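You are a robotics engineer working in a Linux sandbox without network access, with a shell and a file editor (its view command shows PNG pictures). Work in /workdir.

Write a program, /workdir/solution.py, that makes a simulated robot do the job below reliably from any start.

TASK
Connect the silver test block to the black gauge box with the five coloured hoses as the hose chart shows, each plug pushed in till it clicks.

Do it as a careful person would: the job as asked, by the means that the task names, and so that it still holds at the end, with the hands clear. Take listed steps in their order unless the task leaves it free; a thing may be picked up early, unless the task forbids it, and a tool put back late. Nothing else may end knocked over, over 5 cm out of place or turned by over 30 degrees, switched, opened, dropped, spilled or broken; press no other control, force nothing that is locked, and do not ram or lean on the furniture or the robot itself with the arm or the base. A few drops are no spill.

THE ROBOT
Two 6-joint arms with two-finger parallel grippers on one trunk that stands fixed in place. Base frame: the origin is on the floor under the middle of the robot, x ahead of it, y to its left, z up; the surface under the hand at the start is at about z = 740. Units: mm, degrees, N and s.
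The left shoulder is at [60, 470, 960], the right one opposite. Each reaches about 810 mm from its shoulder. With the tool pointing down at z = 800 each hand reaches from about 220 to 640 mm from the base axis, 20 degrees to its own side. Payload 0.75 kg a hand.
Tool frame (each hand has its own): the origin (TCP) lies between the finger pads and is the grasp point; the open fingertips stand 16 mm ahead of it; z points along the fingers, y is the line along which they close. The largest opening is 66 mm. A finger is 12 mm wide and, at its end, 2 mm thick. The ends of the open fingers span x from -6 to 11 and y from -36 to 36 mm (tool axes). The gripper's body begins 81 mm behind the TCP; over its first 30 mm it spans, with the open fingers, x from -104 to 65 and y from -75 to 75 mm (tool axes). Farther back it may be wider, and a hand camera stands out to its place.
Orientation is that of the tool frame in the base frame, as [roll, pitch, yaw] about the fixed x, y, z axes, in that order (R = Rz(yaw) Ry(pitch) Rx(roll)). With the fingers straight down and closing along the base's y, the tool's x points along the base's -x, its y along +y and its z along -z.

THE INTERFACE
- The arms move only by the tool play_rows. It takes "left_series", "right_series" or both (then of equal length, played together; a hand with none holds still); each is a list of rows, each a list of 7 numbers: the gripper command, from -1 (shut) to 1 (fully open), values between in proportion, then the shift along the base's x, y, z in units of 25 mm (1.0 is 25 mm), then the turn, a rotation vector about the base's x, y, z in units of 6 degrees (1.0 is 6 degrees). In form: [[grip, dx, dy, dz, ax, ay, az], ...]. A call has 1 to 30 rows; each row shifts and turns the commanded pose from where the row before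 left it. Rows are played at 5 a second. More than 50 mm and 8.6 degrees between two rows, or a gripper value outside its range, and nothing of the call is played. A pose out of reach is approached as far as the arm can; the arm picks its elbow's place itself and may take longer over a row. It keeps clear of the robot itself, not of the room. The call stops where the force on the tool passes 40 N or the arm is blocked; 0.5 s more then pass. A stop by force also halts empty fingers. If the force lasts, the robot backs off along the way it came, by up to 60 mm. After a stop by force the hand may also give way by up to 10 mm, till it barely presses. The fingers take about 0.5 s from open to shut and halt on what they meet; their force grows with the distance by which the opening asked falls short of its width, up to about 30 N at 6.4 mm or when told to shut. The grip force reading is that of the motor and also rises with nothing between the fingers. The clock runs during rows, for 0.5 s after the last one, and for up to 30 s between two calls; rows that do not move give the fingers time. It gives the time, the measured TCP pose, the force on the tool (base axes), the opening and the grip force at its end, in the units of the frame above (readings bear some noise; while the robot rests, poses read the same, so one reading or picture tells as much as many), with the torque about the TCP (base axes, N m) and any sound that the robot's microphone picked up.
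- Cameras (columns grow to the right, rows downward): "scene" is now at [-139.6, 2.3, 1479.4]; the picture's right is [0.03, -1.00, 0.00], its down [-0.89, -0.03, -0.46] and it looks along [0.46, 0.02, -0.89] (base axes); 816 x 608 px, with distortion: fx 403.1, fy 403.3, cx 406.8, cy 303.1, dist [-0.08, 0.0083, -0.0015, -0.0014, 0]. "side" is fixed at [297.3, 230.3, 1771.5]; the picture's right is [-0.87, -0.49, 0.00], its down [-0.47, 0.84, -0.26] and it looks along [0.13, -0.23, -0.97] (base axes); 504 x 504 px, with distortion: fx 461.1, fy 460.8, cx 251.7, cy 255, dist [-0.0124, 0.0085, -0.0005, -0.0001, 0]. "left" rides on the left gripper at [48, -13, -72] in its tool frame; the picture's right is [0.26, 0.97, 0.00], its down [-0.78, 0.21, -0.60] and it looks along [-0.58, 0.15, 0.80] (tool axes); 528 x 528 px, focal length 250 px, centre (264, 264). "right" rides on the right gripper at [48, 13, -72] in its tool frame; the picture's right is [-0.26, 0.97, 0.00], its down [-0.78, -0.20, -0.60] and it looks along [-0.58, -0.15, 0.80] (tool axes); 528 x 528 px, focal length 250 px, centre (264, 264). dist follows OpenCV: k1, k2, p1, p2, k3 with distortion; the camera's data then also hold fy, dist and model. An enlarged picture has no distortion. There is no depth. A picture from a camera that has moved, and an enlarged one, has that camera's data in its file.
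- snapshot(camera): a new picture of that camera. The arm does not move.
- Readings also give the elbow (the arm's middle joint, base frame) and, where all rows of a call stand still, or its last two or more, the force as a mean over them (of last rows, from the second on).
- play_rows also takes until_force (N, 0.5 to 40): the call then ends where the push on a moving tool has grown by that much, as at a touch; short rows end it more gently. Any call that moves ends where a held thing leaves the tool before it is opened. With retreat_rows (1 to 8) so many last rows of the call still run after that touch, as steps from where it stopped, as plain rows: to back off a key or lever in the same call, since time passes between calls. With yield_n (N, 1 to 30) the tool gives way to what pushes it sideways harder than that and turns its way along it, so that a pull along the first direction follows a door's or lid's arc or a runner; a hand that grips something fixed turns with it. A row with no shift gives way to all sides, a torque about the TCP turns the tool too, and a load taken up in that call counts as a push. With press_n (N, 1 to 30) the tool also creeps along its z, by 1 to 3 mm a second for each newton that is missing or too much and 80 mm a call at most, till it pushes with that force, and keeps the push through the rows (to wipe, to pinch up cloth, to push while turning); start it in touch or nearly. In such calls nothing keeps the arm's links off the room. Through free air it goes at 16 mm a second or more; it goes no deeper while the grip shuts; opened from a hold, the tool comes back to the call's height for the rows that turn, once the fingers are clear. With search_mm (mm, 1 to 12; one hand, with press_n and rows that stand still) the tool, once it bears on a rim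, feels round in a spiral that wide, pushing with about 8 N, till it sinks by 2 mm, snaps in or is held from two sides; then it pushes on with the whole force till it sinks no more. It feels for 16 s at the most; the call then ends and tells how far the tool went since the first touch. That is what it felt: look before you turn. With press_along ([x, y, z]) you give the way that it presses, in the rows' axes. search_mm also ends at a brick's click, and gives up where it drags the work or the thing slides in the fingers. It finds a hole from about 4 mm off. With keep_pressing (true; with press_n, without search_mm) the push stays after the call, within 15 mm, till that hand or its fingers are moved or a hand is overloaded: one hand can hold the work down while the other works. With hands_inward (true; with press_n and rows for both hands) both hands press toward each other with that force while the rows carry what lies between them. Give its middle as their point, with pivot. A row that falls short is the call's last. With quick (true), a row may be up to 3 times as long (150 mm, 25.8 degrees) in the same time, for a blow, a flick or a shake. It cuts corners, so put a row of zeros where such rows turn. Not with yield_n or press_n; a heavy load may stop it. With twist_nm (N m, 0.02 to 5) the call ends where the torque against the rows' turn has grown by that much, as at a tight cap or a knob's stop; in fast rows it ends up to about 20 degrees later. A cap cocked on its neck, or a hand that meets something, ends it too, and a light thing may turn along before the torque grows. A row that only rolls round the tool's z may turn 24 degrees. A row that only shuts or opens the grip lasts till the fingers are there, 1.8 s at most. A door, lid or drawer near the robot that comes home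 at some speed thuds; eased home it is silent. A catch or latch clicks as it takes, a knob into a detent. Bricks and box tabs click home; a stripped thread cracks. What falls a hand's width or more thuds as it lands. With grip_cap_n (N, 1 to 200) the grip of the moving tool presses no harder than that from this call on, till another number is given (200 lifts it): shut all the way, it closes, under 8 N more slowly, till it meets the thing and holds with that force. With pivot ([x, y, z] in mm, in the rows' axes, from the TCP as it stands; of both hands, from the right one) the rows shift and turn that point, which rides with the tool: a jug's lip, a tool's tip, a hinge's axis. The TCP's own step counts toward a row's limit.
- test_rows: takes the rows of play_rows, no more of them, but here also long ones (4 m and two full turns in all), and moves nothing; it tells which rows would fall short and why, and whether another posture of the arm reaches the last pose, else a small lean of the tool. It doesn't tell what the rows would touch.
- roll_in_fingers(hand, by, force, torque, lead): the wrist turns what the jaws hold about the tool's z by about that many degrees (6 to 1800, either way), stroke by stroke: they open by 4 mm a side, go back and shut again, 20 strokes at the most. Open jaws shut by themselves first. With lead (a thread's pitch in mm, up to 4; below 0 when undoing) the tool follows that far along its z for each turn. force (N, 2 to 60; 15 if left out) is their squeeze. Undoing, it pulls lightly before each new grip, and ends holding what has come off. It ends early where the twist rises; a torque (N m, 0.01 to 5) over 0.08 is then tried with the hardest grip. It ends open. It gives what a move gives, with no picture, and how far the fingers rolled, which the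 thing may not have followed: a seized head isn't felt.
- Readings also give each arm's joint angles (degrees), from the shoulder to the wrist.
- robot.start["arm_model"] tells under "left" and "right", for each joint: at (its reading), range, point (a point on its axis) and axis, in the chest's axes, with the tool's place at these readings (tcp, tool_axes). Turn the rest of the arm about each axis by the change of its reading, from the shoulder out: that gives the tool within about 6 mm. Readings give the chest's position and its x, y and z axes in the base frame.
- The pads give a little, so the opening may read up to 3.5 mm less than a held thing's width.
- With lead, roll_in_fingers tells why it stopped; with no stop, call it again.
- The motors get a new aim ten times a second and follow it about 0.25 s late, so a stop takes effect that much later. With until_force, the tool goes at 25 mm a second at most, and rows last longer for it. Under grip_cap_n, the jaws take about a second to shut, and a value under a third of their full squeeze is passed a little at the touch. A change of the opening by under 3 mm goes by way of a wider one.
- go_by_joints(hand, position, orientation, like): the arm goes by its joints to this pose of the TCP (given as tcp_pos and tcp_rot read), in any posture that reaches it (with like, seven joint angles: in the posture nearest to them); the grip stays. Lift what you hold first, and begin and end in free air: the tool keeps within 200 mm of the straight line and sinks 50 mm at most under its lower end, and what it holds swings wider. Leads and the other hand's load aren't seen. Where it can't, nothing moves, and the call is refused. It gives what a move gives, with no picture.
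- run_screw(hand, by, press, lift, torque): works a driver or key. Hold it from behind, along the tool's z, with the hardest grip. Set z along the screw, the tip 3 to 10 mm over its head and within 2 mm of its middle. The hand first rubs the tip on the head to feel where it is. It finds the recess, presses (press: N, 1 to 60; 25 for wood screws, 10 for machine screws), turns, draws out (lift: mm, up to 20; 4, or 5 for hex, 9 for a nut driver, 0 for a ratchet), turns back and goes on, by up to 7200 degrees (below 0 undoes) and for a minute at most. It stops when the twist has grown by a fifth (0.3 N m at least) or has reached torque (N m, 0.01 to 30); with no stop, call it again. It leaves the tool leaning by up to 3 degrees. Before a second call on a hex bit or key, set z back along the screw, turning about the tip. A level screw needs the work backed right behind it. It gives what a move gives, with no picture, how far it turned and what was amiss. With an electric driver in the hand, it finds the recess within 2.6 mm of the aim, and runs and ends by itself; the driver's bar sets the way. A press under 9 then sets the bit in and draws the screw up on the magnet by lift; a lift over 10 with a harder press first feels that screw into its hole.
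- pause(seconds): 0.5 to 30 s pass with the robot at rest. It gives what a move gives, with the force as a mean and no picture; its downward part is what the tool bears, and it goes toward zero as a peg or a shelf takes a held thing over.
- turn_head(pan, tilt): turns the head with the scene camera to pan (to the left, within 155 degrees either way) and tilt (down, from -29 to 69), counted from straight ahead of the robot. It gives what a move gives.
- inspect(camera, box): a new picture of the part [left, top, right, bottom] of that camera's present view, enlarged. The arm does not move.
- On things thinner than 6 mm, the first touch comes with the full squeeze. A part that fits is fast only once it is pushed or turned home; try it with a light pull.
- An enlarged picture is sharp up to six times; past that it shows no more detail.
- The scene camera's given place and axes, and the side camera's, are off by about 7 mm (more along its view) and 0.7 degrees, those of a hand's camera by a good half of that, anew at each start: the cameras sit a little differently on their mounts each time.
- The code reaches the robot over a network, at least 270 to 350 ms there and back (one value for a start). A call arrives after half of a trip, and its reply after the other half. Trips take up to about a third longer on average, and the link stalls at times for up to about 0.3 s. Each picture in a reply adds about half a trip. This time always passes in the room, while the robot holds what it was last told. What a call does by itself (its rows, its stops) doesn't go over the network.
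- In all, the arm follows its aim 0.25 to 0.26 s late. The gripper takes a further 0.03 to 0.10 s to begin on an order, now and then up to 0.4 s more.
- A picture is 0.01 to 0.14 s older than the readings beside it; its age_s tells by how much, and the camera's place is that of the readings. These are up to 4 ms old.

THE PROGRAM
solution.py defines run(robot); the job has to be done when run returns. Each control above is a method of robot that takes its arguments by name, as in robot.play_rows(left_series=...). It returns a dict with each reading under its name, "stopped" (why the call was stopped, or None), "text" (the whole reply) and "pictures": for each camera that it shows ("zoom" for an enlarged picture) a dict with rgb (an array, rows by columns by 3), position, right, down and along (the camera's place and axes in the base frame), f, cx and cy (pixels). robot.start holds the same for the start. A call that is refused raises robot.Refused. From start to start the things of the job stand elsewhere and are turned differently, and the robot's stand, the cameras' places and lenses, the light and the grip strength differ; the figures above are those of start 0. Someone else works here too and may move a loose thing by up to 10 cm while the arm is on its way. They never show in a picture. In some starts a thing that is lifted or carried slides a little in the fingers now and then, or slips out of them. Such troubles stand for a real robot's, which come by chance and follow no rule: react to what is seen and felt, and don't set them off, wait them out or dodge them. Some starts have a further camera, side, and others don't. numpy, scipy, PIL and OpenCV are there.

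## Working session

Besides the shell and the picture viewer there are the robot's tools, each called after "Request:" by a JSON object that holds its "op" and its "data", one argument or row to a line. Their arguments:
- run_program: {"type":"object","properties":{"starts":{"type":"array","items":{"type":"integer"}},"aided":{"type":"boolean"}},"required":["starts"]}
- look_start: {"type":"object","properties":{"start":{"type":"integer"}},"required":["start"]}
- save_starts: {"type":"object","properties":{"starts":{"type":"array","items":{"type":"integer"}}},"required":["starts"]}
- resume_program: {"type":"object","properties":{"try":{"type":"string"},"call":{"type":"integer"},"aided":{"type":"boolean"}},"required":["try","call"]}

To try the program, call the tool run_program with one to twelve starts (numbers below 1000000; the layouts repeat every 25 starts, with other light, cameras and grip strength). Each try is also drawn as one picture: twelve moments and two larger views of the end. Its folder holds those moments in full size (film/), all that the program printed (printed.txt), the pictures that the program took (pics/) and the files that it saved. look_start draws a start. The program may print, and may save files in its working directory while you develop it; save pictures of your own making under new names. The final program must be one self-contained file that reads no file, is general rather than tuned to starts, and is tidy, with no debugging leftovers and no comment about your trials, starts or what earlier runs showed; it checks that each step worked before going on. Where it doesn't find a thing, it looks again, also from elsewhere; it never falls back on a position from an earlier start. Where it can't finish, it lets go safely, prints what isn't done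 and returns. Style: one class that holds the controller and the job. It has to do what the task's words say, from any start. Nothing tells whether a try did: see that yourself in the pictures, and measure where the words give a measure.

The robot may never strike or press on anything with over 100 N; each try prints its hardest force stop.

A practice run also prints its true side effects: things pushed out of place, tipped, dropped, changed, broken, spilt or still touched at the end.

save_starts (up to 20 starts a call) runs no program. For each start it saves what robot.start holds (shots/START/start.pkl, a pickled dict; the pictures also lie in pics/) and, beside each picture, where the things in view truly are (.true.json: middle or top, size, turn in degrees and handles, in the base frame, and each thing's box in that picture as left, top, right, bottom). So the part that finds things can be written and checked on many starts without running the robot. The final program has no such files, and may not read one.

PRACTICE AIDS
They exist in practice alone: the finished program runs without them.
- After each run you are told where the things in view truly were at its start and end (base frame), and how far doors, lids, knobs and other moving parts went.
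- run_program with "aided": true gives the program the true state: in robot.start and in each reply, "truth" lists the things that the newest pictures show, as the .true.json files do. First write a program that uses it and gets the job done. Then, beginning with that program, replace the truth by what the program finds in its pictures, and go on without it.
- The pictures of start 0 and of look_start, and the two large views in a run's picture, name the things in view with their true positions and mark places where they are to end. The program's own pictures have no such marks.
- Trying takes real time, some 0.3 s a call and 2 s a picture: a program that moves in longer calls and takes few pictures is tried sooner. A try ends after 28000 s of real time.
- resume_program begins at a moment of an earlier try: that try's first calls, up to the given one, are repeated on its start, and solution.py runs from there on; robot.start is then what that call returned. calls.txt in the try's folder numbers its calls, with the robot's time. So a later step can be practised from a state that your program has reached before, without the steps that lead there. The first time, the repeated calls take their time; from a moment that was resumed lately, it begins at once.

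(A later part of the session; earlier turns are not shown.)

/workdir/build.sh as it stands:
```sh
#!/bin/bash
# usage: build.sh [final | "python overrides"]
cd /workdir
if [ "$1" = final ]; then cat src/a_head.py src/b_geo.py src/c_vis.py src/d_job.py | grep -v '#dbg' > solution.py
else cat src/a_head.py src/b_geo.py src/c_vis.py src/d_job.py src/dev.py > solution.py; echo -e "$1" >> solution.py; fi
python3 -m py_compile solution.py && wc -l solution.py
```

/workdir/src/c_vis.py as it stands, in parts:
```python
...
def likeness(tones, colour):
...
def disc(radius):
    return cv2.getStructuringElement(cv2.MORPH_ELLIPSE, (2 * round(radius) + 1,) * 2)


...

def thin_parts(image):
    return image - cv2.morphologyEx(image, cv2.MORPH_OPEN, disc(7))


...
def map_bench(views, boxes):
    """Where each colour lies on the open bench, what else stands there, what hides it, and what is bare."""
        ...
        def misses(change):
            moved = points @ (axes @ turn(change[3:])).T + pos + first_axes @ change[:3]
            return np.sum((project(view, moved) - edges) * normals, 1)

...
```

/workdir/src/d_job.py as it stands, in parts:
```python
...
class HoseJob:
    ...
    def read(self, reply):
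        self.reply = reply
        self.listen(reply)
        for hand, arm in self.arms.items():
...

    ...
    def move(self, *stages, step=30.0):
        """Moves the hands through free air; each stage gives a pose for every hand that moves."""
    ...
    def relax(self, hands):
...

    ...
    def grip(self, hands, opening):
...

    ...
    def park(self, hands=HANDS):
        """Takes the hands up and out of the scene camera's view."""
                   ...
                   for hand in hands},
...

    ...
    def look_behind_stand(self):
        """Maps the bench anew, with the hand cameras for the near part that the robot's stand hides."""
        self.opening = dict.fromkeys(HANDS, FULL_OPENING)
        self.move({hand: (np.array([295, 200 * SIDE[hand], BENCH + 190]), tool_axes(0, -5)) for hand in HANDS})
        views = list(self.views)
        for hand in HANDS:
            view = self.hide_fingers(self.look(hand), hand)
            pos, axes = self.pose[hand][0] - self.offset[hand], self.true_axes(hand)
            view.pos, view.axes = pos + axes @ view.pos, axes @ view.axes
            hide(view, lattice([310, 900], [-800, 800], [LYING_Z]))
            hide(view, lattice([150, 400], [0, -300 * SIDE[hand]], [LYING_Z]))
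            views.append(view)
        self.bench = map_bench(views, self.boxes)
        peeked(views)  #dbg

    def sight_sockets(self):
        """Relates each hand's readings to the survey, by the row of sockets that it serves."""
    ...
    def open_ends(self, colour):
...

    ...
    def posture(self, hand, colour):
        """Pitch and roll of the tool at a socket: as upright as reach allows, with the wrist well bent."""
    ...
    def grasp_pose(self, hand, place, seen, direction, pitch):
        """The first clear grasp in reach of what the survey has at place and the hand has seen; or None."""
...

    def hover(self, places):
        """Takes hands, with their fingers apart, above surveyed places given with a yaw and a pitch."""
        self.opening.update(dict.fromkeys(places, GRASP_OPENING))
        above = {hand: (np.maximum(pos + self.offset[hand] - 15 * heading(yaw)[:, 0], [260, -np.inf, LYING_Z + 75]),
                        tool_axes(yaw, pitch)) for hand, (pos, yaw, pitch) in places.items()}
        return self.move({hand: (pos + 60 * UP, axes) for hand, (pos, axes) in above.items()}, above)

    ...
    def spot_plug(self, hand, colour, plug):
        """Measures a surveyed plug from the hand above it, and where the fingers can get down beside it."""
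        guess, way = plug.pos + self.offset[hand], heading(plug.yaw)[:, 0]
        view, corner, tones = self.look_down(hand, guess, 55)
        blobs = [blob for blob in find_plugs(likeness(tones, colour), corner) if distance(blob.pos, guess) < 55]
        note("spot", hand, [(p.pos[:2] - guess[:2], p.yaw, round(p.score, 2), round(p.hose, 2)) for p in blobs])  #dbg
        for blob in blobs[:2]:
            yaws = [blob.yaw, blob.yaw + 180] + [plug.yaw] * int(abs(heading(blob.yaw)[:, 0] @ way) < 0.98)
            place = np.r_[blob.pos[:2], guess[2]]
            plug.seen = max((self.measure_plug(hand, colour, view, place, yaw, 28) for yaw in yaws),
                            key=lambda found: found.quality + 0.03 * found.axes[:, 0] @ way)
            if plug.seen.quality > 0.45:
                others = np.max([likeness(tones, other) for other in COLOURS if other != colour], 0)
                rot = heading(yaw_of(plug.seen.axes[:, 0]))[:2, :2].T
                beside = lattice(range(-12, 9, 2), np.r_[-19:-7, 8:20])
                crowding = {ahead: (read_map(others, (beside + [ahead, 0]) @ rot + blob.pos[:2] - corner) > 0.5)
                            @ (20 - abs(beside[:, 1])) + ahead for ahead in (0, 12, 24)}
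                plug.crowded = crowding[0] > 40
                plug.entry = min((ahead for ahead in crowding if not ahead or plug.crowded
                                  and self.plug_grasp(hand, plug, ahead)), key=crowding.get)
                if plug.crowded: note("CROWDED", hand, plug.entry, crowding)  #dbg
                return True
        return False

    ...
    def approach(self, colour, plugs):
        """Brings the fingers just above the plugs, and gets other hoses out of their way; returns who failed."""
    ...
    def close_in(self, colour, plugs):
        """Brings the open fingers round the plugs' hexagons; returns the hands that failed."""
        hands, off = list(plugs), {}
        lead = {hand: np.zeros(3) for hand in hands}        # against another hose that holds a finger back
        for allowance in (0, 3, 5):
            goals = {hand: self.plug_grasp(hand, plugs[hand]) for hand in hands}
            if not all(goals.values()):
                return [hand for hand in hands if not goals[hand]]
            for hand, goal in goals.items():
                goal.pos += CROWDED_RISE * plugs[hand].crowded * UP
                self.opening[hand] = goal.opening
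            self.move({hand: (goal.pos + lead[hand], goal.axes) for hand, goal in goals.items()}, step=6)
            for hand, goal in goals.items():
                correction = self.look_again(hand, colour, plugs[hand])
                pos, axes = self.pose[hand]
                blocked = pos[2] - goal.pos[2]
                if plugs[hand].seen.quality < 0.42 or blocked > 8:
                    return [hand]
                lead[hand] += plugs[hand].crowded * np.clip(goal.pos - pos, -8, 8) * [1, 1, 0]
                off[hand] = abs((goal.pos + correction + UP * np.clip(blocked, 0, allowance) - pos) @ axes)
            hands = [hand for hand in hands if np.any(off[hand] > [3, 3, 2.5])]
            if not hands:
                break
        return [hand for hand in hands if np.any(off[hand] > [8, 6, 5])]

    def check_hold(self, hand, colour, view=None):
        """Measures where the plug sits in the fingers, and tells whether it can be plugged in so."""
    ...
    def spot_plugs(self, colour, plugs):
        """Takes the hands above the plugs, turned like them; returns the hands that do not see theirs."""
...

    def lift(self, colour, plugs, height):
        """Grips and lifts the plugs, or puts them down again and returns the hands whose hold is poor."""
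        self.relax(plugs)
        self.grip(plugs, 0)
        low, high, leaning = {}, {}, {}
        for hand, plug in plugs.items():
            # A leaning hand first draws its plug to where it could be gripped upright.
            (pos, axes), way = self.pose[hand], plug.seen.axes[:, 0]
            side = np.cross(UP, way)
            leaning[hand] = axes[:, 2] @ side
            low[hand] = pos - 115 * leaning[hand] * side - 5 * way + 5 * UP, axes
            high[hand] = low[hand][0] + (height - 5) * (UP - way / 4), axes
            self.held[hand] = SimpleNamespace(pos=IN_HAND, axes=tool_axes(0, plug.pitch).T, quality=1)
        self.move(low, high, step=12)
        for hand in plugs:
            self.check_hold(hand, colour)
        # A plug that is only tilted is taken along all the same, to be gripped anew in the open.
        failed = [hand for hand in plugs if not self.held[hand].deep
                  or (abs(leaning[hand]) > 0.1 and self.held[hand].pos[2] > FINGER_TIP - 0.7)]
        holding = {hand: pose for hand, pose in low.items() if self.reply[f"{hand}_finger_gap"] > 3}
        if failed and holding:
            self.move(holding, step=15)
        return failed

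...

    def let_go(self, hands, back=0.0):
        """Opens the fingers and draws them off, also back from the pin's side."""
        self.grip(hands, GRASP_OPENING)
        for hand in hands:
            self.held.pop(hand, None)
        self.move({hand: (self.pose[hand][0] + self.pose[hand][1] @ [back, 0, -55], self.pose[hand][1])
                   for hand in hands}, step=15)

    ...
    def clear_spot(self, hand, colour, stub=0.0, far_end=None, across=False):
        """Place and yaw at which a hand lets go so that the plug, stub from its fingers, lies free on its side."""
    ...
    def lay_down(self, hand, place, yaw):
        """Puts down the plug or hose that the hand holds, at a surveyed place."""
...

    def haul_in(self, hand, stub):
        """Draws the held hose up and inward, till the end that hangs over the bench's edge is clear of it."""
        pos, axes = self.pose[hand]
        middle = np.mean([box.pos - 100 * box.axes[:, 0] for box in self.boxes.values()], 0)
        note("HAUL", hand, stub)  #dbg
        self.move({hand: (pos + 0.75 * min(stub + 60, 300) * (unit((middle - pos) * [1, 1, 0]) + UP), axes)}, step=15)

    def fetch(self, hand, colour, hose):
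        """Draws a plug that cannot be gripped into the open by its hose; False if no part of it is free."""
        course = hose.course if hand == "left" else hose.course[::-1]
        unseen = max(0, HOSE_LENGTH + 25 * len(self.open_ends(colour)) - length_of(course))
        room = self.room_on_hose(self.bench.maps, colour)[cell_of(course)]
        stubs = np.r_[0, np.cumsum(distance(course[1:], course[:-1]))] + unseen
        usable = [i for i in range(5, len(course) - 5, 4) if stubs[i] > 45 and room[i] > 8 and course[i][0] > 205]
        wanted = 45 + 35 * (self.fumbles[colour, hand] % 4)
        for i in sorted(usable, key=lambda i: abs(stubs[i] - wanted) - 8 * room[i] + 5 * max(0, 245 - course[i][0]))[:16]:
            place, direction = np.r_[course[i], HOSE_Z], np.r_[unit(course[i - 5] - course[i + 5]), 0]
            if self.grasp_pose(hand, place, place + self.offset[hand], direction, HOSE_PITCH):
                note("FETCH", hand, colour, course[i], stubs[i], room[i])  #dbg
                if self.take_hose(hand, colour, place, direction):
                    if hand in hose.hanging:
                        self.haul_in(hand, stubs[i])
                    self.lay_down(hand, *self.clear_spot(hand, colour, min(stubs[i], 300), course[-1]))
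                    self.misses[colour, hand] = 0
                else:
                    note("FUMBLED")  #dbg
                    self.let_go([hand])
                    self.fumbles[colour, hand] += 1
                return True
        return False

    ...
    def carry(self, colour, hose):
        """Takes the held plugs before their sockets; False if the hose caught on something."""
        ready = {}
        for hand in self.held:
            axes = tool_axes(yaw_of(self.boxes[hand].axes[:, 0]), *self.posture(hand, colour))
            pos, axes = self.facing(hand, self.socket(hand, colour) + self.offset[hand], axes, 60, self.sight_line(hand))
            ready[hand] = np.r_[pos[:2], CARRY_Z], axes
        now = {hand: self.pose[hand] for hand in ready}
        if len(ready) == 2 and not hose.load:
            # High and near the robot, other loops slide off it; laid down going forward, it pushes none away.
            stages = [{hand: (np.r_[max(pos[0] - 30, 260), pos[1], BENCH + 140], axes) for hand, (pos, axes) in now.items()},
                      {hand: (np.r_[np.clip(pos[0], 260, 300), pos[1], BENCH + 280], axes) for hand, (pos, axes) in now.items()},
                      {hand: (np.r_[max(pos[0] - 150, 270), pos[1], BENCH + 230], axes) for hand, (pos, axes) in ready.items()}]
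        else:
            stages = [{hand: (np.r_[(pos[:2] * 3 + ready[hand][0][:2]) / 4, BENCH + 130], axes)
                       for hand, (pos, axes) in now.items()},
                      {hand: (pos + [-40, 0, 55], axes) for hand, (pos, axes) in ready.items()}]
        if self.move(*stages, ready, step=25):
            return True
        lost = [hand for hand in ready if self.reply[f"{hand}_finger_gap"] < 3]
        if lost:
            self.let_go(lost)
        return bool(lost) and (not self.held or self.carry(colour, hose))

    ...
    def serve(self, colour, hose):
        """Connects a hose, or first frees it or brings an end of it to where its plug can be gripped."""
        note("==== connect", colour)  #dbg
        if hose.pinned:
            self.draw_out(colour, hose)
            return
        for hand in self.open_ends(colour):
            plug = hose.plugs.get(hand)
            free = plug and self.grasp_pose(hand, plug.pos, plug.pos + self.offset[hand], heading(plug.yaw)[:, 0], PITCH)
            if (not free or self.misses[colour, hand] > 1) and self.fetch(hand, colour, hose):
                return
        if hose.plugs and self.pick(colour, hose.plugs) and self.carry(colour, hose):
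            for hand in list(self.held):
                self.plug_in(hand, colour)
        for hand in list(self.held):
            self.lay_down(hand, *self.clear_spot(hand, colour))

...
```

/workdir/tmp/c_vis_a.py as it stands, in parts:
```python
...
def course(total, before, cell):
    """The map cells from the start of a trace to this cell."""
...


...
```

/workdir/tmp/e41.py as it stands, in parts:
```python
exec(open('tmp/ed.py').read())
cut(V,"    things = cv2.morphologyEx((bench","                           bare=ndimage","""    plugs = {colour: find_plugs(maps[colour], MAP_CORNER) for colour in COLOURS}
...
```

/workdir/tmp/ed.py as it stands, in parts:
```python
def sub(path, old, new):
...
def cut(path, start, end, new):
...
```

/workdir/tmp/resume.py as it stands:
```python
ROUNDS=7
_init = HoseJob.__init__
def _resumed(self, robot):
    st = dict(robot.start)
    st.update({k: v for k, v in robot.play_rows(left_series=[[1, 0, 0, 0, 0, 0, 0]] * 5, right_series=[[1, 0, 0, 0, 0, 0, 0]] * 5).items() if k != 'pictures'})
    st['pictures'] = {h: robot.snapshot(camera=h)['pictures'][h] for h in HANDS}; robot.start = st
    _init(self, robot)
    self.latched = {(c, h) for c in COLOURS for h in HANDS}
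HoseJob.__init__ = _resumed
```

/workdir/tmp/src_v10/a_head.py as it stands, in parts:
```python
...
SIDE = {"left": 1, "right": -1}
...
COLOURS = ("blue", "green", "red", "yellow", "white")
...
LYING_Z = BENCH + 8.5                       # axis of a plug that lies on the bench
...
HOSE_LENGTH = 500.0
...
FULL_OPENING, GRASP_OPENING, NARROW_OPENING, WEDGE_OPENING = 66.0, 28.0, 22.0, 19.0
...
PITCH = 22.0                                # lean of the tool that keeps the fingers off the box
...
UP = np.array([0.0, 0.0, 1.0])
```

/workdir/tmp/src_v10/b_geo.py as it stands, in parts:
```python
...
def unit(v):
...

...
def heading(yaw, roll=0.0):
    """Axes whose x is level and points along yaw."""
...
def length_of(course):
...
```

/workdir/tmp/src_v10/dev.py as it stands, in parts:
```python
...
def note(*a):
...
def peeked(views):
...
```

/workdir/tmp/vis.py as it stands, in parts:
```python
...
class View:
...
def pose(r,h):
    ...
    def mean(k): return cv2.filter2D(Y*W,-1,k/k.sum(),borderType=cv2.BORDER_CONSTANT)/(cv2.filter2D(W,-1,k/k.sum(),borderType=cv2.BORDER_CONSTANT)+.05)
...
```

View /workdir/tmp/a.png

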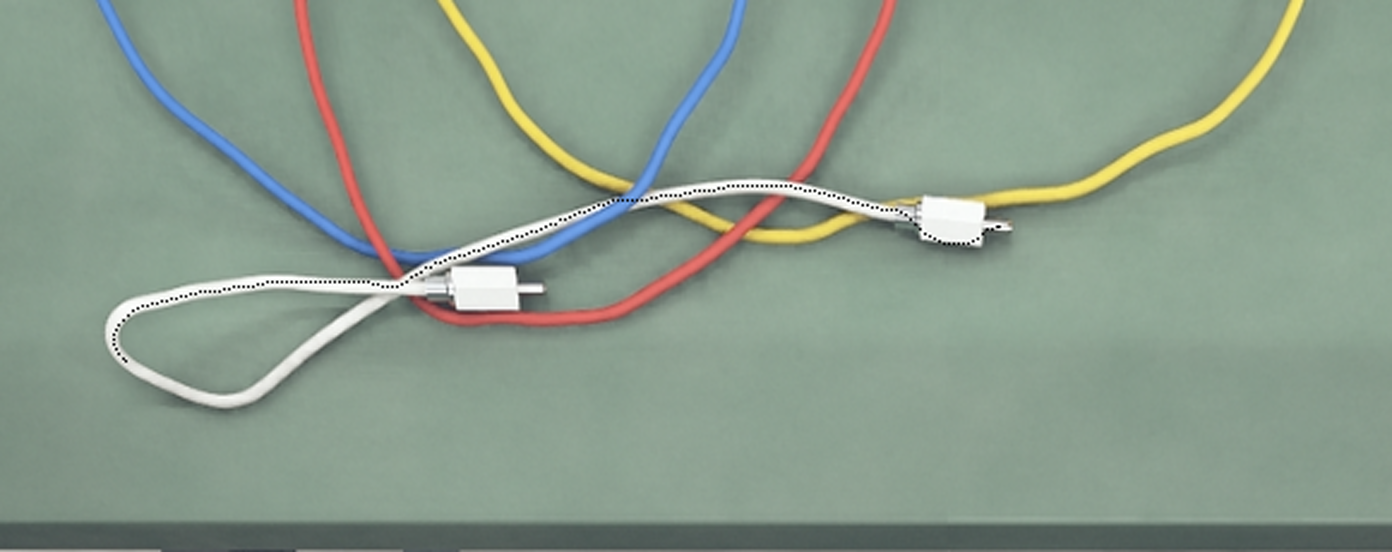

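```bash
cd /workdir && cat > tmp/e1.py <<'E'
exec(open('tmp/ed.py').read())
sub(V,'''def thin_parts(image):
    return image - cv2.morphologyEx(image, cv2.MORPH_OPEN, disc(7))''','''def thin_parts(image, radius=7):
    return image - cv2.morphologyEx(image, cv2.MORPH_OPEN, disc(radius))''')
sub(J,'''                others = np.max([likeness(tones, other) for other in COLOURS if other != colour], 0)
                rot''','''                others = np.max([thin_parts(likeness(tones, other), 12) for other in COLOURS if other != colour], 0)
                rot''')
sub(J,'''        self.bench = map_bench(views, self.boxes)
        peeked(views)  #dbg
''','''        self.bench = map_bench(views, self.boxes)
        peeked(views)  #dbg
        self.park()
''')
sub(J,'''    def hover(self, places):''','''    def grip_pitch(self, hand, colour, plug):
        """The pitch to grip a surveyed plug at: that for its socket, or less for want of reach or room; or None."""
        way = heading(plug.yaw)[:, 0]
        return next((pitch for pitch in (self.posture(hand, colour)[0], 18, 2, -14)
                     if self.grasp_pose(hand, plug.pos, plug.pos + self.offset[hand], way, pitch)), None)

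    def hover(self, places):''')
cut(J,'''    def lift(self, colour, plugs, height):''','''        self.relax(plugs)
        self.grip(plugs, 0)''','''    def lift(self, colour, plugs, height, singly):
        """Grips and lifts the plugs; returns the hands whose hold is poor, and puts down theirs singly or all."""
''')
cut(J,'''        holding = {hand: pose for hand, pose in low.items()''','''    def let_go(self, hands, back=0.0):''','''        given_up = failed if singly or not failed else list(plugs)
        self.let_go([hand for hand in given_up if self.reply[f"{hand}_finger_gap"] < 3])
        loaded = {hand: low[hand] for hand in given_up if hand in self.held}
        if loaded:
            self.move(loaded, step=15)
            self.let_go(list(loaded))
        return failed

    def pick(self, colour, plugs, height=45.0, singly=False):
        """Takes up these plugs, one with each hand, and unless singly either all or none; False if none."""
        for hand, plug in plugs.items():
            plug.pitch = self.grip_pitch(hand, colour, plug) or PITCH
            if plug.pitch < 20: note("LOWPITCH", hand, plug.pitch)  #dbg
        failed = self.spot_plugs(colour, plugs) or self.approach(colour, plugs) or self.close_in(colour, plugs)
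        if failed:
            self.let_go(list(plugs))
        else:
            failed = self.lift(colour, plugs, height, singly)
        if failed: note("MISSED", failed)  #dbg
        self.misses.update((colour, hand) for hand in failed)
        return bool(self.held)

''')
sub(J,'''        self.grip(hands, GRASP_OPENING)
        for hand in hands:
            self.held.pop''','''        if not hands:
            return
        self.grip(hands, GRASP_OPENING)
        for hand in hands:
            self.held.pop''')
sub(J,'''        if lost:
            self.let_go(lost)
        return bool(lost)''','''        self.let_go(lost)
        return bool(lost)''')
cut(J,'''    def haul_in(self, hand, stub):''','''    def fetch(self, hand, colour, hose):''','''    def haul_in(self, hand, stub):
        """Lifts a held hose's end that hangs over the edge onto the bench, and lays it down trailing."""
        (pos, axes), length = self.pose[hand], min(stub + 60, 220)
        middle = np.mean([box.pos - 100 * box.axes[:, 0] for box in self.boxes.values()], 0)
        top = pos + 0.75 * length * (unit((middle - pos) * [1, 1, 0]) + UP)
        note("HAUL", hand, stub)  #dbg
        self.move({hand: (top, axes)}, step=15)
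        self.lay_down(hand, np.array([top[0], top[1] - 0.6 * length * SIDE[hand], LYING_Z]), 90 * SIDE[hand])

''')
sub(J,'''        unseen = max(0, HOSE_LENGTH + 25 * len(self.open_ends(colour)) - length_of(course))
''','''        unseen = 0 if hand in hose.plugs else max(0, HOSE_LENGTH + 25 * len(self.open_ends(colour)) - length_of(course))
''')
sub(J,'''                        self.haul_in(hand, stubs[i])
                    self.lay_down(hand, *self.clear_spot(hand, colour, min(stubs[i], 300), course[-1]))
''','''                        self.haul_in(hand, stubs[i])
                    else:
                        self.lay_down(hand, *self.clear_spot(hand, colour, min(stubs[i], 300), course[-1]))
''')
sub(J,'''            plug = hose.plugs.get(hand)
            free = plug and self.grasp_pose(hand, plug.pos, plug.pos + self.offset[hand], heading(plug.yaw)[:, 0], PITCH)
''','''            free = hand in hose.plugs and self.grip_pitch(hand, colour, hose.plugs[hand])
''')
sub(J,'self.pick(colour, hose.plugs) and self.carry','self.pick(colour, hose.plugs, singly=hose.slipping) and self.carry')
E
python3 tmp/e1.py && sed -n '/def lift/,/# -----.*making room/p' src/d_job.py; cat tmp/s.py; grep -l FETCH runs/04[012]*/dbg.txt
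```

```text
    def lift(self, colour, plugs, height, singly):
        """Grips and lifts the plugs; returns the hands whose hold is poor, and puts down theirs singly or all."""
        self.relax(plugs)
        self.grip(plugs, 0)
        low, high, leaning = {}, {}, {}
        for hand, plug in plugs.items():
            # A leaning hand first draws its plug to where it could be gripped upright.
            (pos, axes), way = self.pose[hand], plug.seen.axes[:, 0]
            side = np.cross(UP, way)
            leaning[hand] = axes[:, 2] @ side
            low[hand] = pos - 115 * leaning[hand] * side - 5 * way + 5 * UP, axes
            high[hand] = low[hand][0] + (height - 5) * (UP - way / 4), axes
            self.held[hand] = SimpleNamespace(pos=IN_HAND, axes=tool_axes(0, plug.pitch).T, quality=1)
        self.move(low, high, step=12)
        for hand in plugs:
            self.check_hold(hand, colour)
        # A plug that is only tilted is taken along all the same, to be gripped anew in the open.
        failed = [hand for hand in plugs if not self.held[hand].deep
                  or (abs(leaning[hand]) > 0.1 and self.held[hand].pos[2] > FINGER_TIP - 0.7)]
        given_up = failed if singly or not failed else list(plugs)
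        self.let_go([hand for hand in given_up if self.reply[f"{hand}_finger_gap"] < 3])
        loaded = {hand: low[hand] for hand in given_up if hand in self.held}
        if loaded:
            self.move(loaded, step=15)
            self.let_go(list(loaded))
        return failed

    def pick(self, colour, plugs, height=45.0, singly=False):
        """Takes up these plugs, one with each hand, and unless singly either all or none; False if none."""
        for hand, plug in plugs.items():
            plug.pitch = self.grip_pitch(hand, colour, plug) or PITCH
            if plug.pitch < 20: note("LOWPITCH", hand, plug.pitch)  #dbg
        failed = self.spot_plugs(colour, plugs) or self.approach(colour, plugs) or self.close_in(colour, plugs)
        if failed:
            self.let_go(list(plugs))
        else:
            failed = self.lift(colour, plugs, height, singly)
        if failed: note("MISSED", failed)  #dbg
        self.misses.update((colour, hand) for hand in failed)
        return bool(self.held)

    def let_go(self, hands, back=0.0):
        """Opens the fingers and draws them off, also back from the pin's side."""
        if not hands:
            return
        self.grip(hands, GRASP_OPENING)
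        for hand in hands:
            self.held.pop(hand, None)
        self.move({hand: (self.pose[hand][0] + self.pose[hand][1] @ [back, 0, -55], self.pose[hand][1])
                   for hand in hands}, step=15)

    # ------------------------------------------------------------ making room
# s.py run [starts] : compact story of each try
import sys,glob,re
for d in sorted(glob.glob(f'runs/{sys.argv[1]}_start*'),key=lambda d:int(d.split('start')[1])):
    s=d.split('start')[1]
    if sys.argv[2:] and s not in sys.argv[2:]: continue
    out=[]
    for l in open(d+'/dbg.txt'):
        w=l.split()
        if '====' in l: out.append(f'\n   [{w[0]} {" ".join(w[3:])}]')
        elif 'RESULT' in l:
            ok='click True' in l; a=re.findall(r'\[([^\]]*)\]',l)[-1].split()
            out.append(w[3][0].upper()+('+' if ok else ('s' if 'seated True' in l else 'x'))+('' if ok and abs(float(a[0])-9.7)<1.5 and max(abs(float(x)) for x in a[1:])<1.2 else '@%s(%.1f,%.1f,%.1f)'%(w[0],*map(float,a))))
        elif len(w)>1 and w[1].isupper() and w[1] not in('HEARD',) and w[1].isalpha(): out.append(w[1]+'@'+w[0])
        elif 'HEARD' in l and 'snap' not in l: out.append(w[2]+'@'+w[0])
        elif 'spot' in l and '[]' in l: out.append('nospot'+w[2][0])
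        elif 'Traceback' in l: out.append('CRASH')
    print(s,' '.join(out).replace('\n   ',''))
runs/040_start10/dbg.txt
runs/040_start43/dbg.txt
runs/040_start46/dbg.txt
runs/040_start59/dbg.txt
runs/041_start64/dbg.txt
runs/042_start86/dbg.txt
```

```bash
cd /workdir && ./build.sh "$(cat tmp/resume.py)"
```

```text
1758 solution.py
```

Request:
{"op": "resume_program", "data": {
  "try": "runs/042_start86",
  "call": 293,
  "aided": true
}}

```text
start 86: the program ran to its end; ended at 783 s after 206 calls; force stops 0; side effects: none; picture: runs/045_start86/film.png
truly, at the start (base frame, mm): blue test hose middle [351.0, 34.0, 745.0]; blue test plug middle [401.0, 302.0, 747.0], turned -2.0 degrees; blue test plug middle [283.0, -232.0, 748.0], turned 167.0 degrees; green test hose middle [268.0, 135.0, 743.0]; green test plug middle [263.0, 409.0, 749.0], turned 155.0 degrees; green test plug middle [273.0, -139.0, 749.0], turned 2.0 degrees; red test hose middle [399.0, 142.0, 745.0]; red test plug middle [416.0, 415.0, 747.0], turned -3.0 degrees; red test plug middle [382.0, -131.0, 748.0], turned -180.0 degrees; yellow test hose middle [449.0, 49.0, 743.0]; yellow test plug middle [485.0, 321.0, 749.0], turned -7.0 degrees; yellow test plug middle [413.0, -223.0, 749.0], turned -2.0 degrees; white test hose middle [329.0, 116.0, 744.0]; white test plug middle [346.0, 390.0, 749.0], turned -1.0 degrees; white test plug middle [311.0, -157.0, 749.0], turned -74.0 degrees; black gauge box middle [564.0, -31.0, 776.0], turned -100.0 degrees
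truly, at the end (base frame, mm): blue test hose middle [407.0, 249.0, 758.0]; blue test plug middle [541.0, 390.0, 776.0], turned -95.0 degrees; blue test plug middle [526.0, 87.0, 776.0], turned -99.0 degrees; green test hose middle [408.0, 174.0, 764.0]; green test plug middle [534.0, 341.0, 776.0], turned -99.0 degrees; green test plug middle [508.0, -21.0, 776.0], turned -100.0 degrees; red test hose middle [391.0, 181.0, 755.0]; red test plug middle [526.0, 291.0, 776.0], turned 84.0 degrees; red test plug middle [517.0, 33.0, 776.0], turned -100.0 degrees; yellow test hose middle [398.0, 63.0, 752.0]; yellow test plug middle [518.0, 242.0, 775.0], turned 25.0 degrees; yellow test plug middle [490.0, -130.0, 776.0], turned 116.0 degrees; white test hose middle [390.0, 100.0, 754.0]; white test plug middle [510.0, 192.0, 776.0], turned 89.0 degrees; white test plug middle [499.0, -75.0, 776.0], turned -100.0 degrees; blue check valve middle [360.0, -391.0, 755.0], turned 130.0 degrees
All five hoses are connected.
```

```bash
cd /workdir && python3 tmp/s.py 045 | sed 's/([^)]*)//g' | cut -c1-500; ./build.sh "ROUNDS=16"; rm -rf tmp/src_v11; cp -r src tmp/src_v11
```

```text
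86 GONE@473.4 GONE@473.4 GONE@473.4 GONE@473.4 PEEK@488.3 [493.6 white] FETCH@493.6 HAUL@524.2 LAY@527.5 [547.7 white] R+@628.8 L+@661.4 [669.3 green] R+@739.2 L+@773.6
1750 solution.py
```

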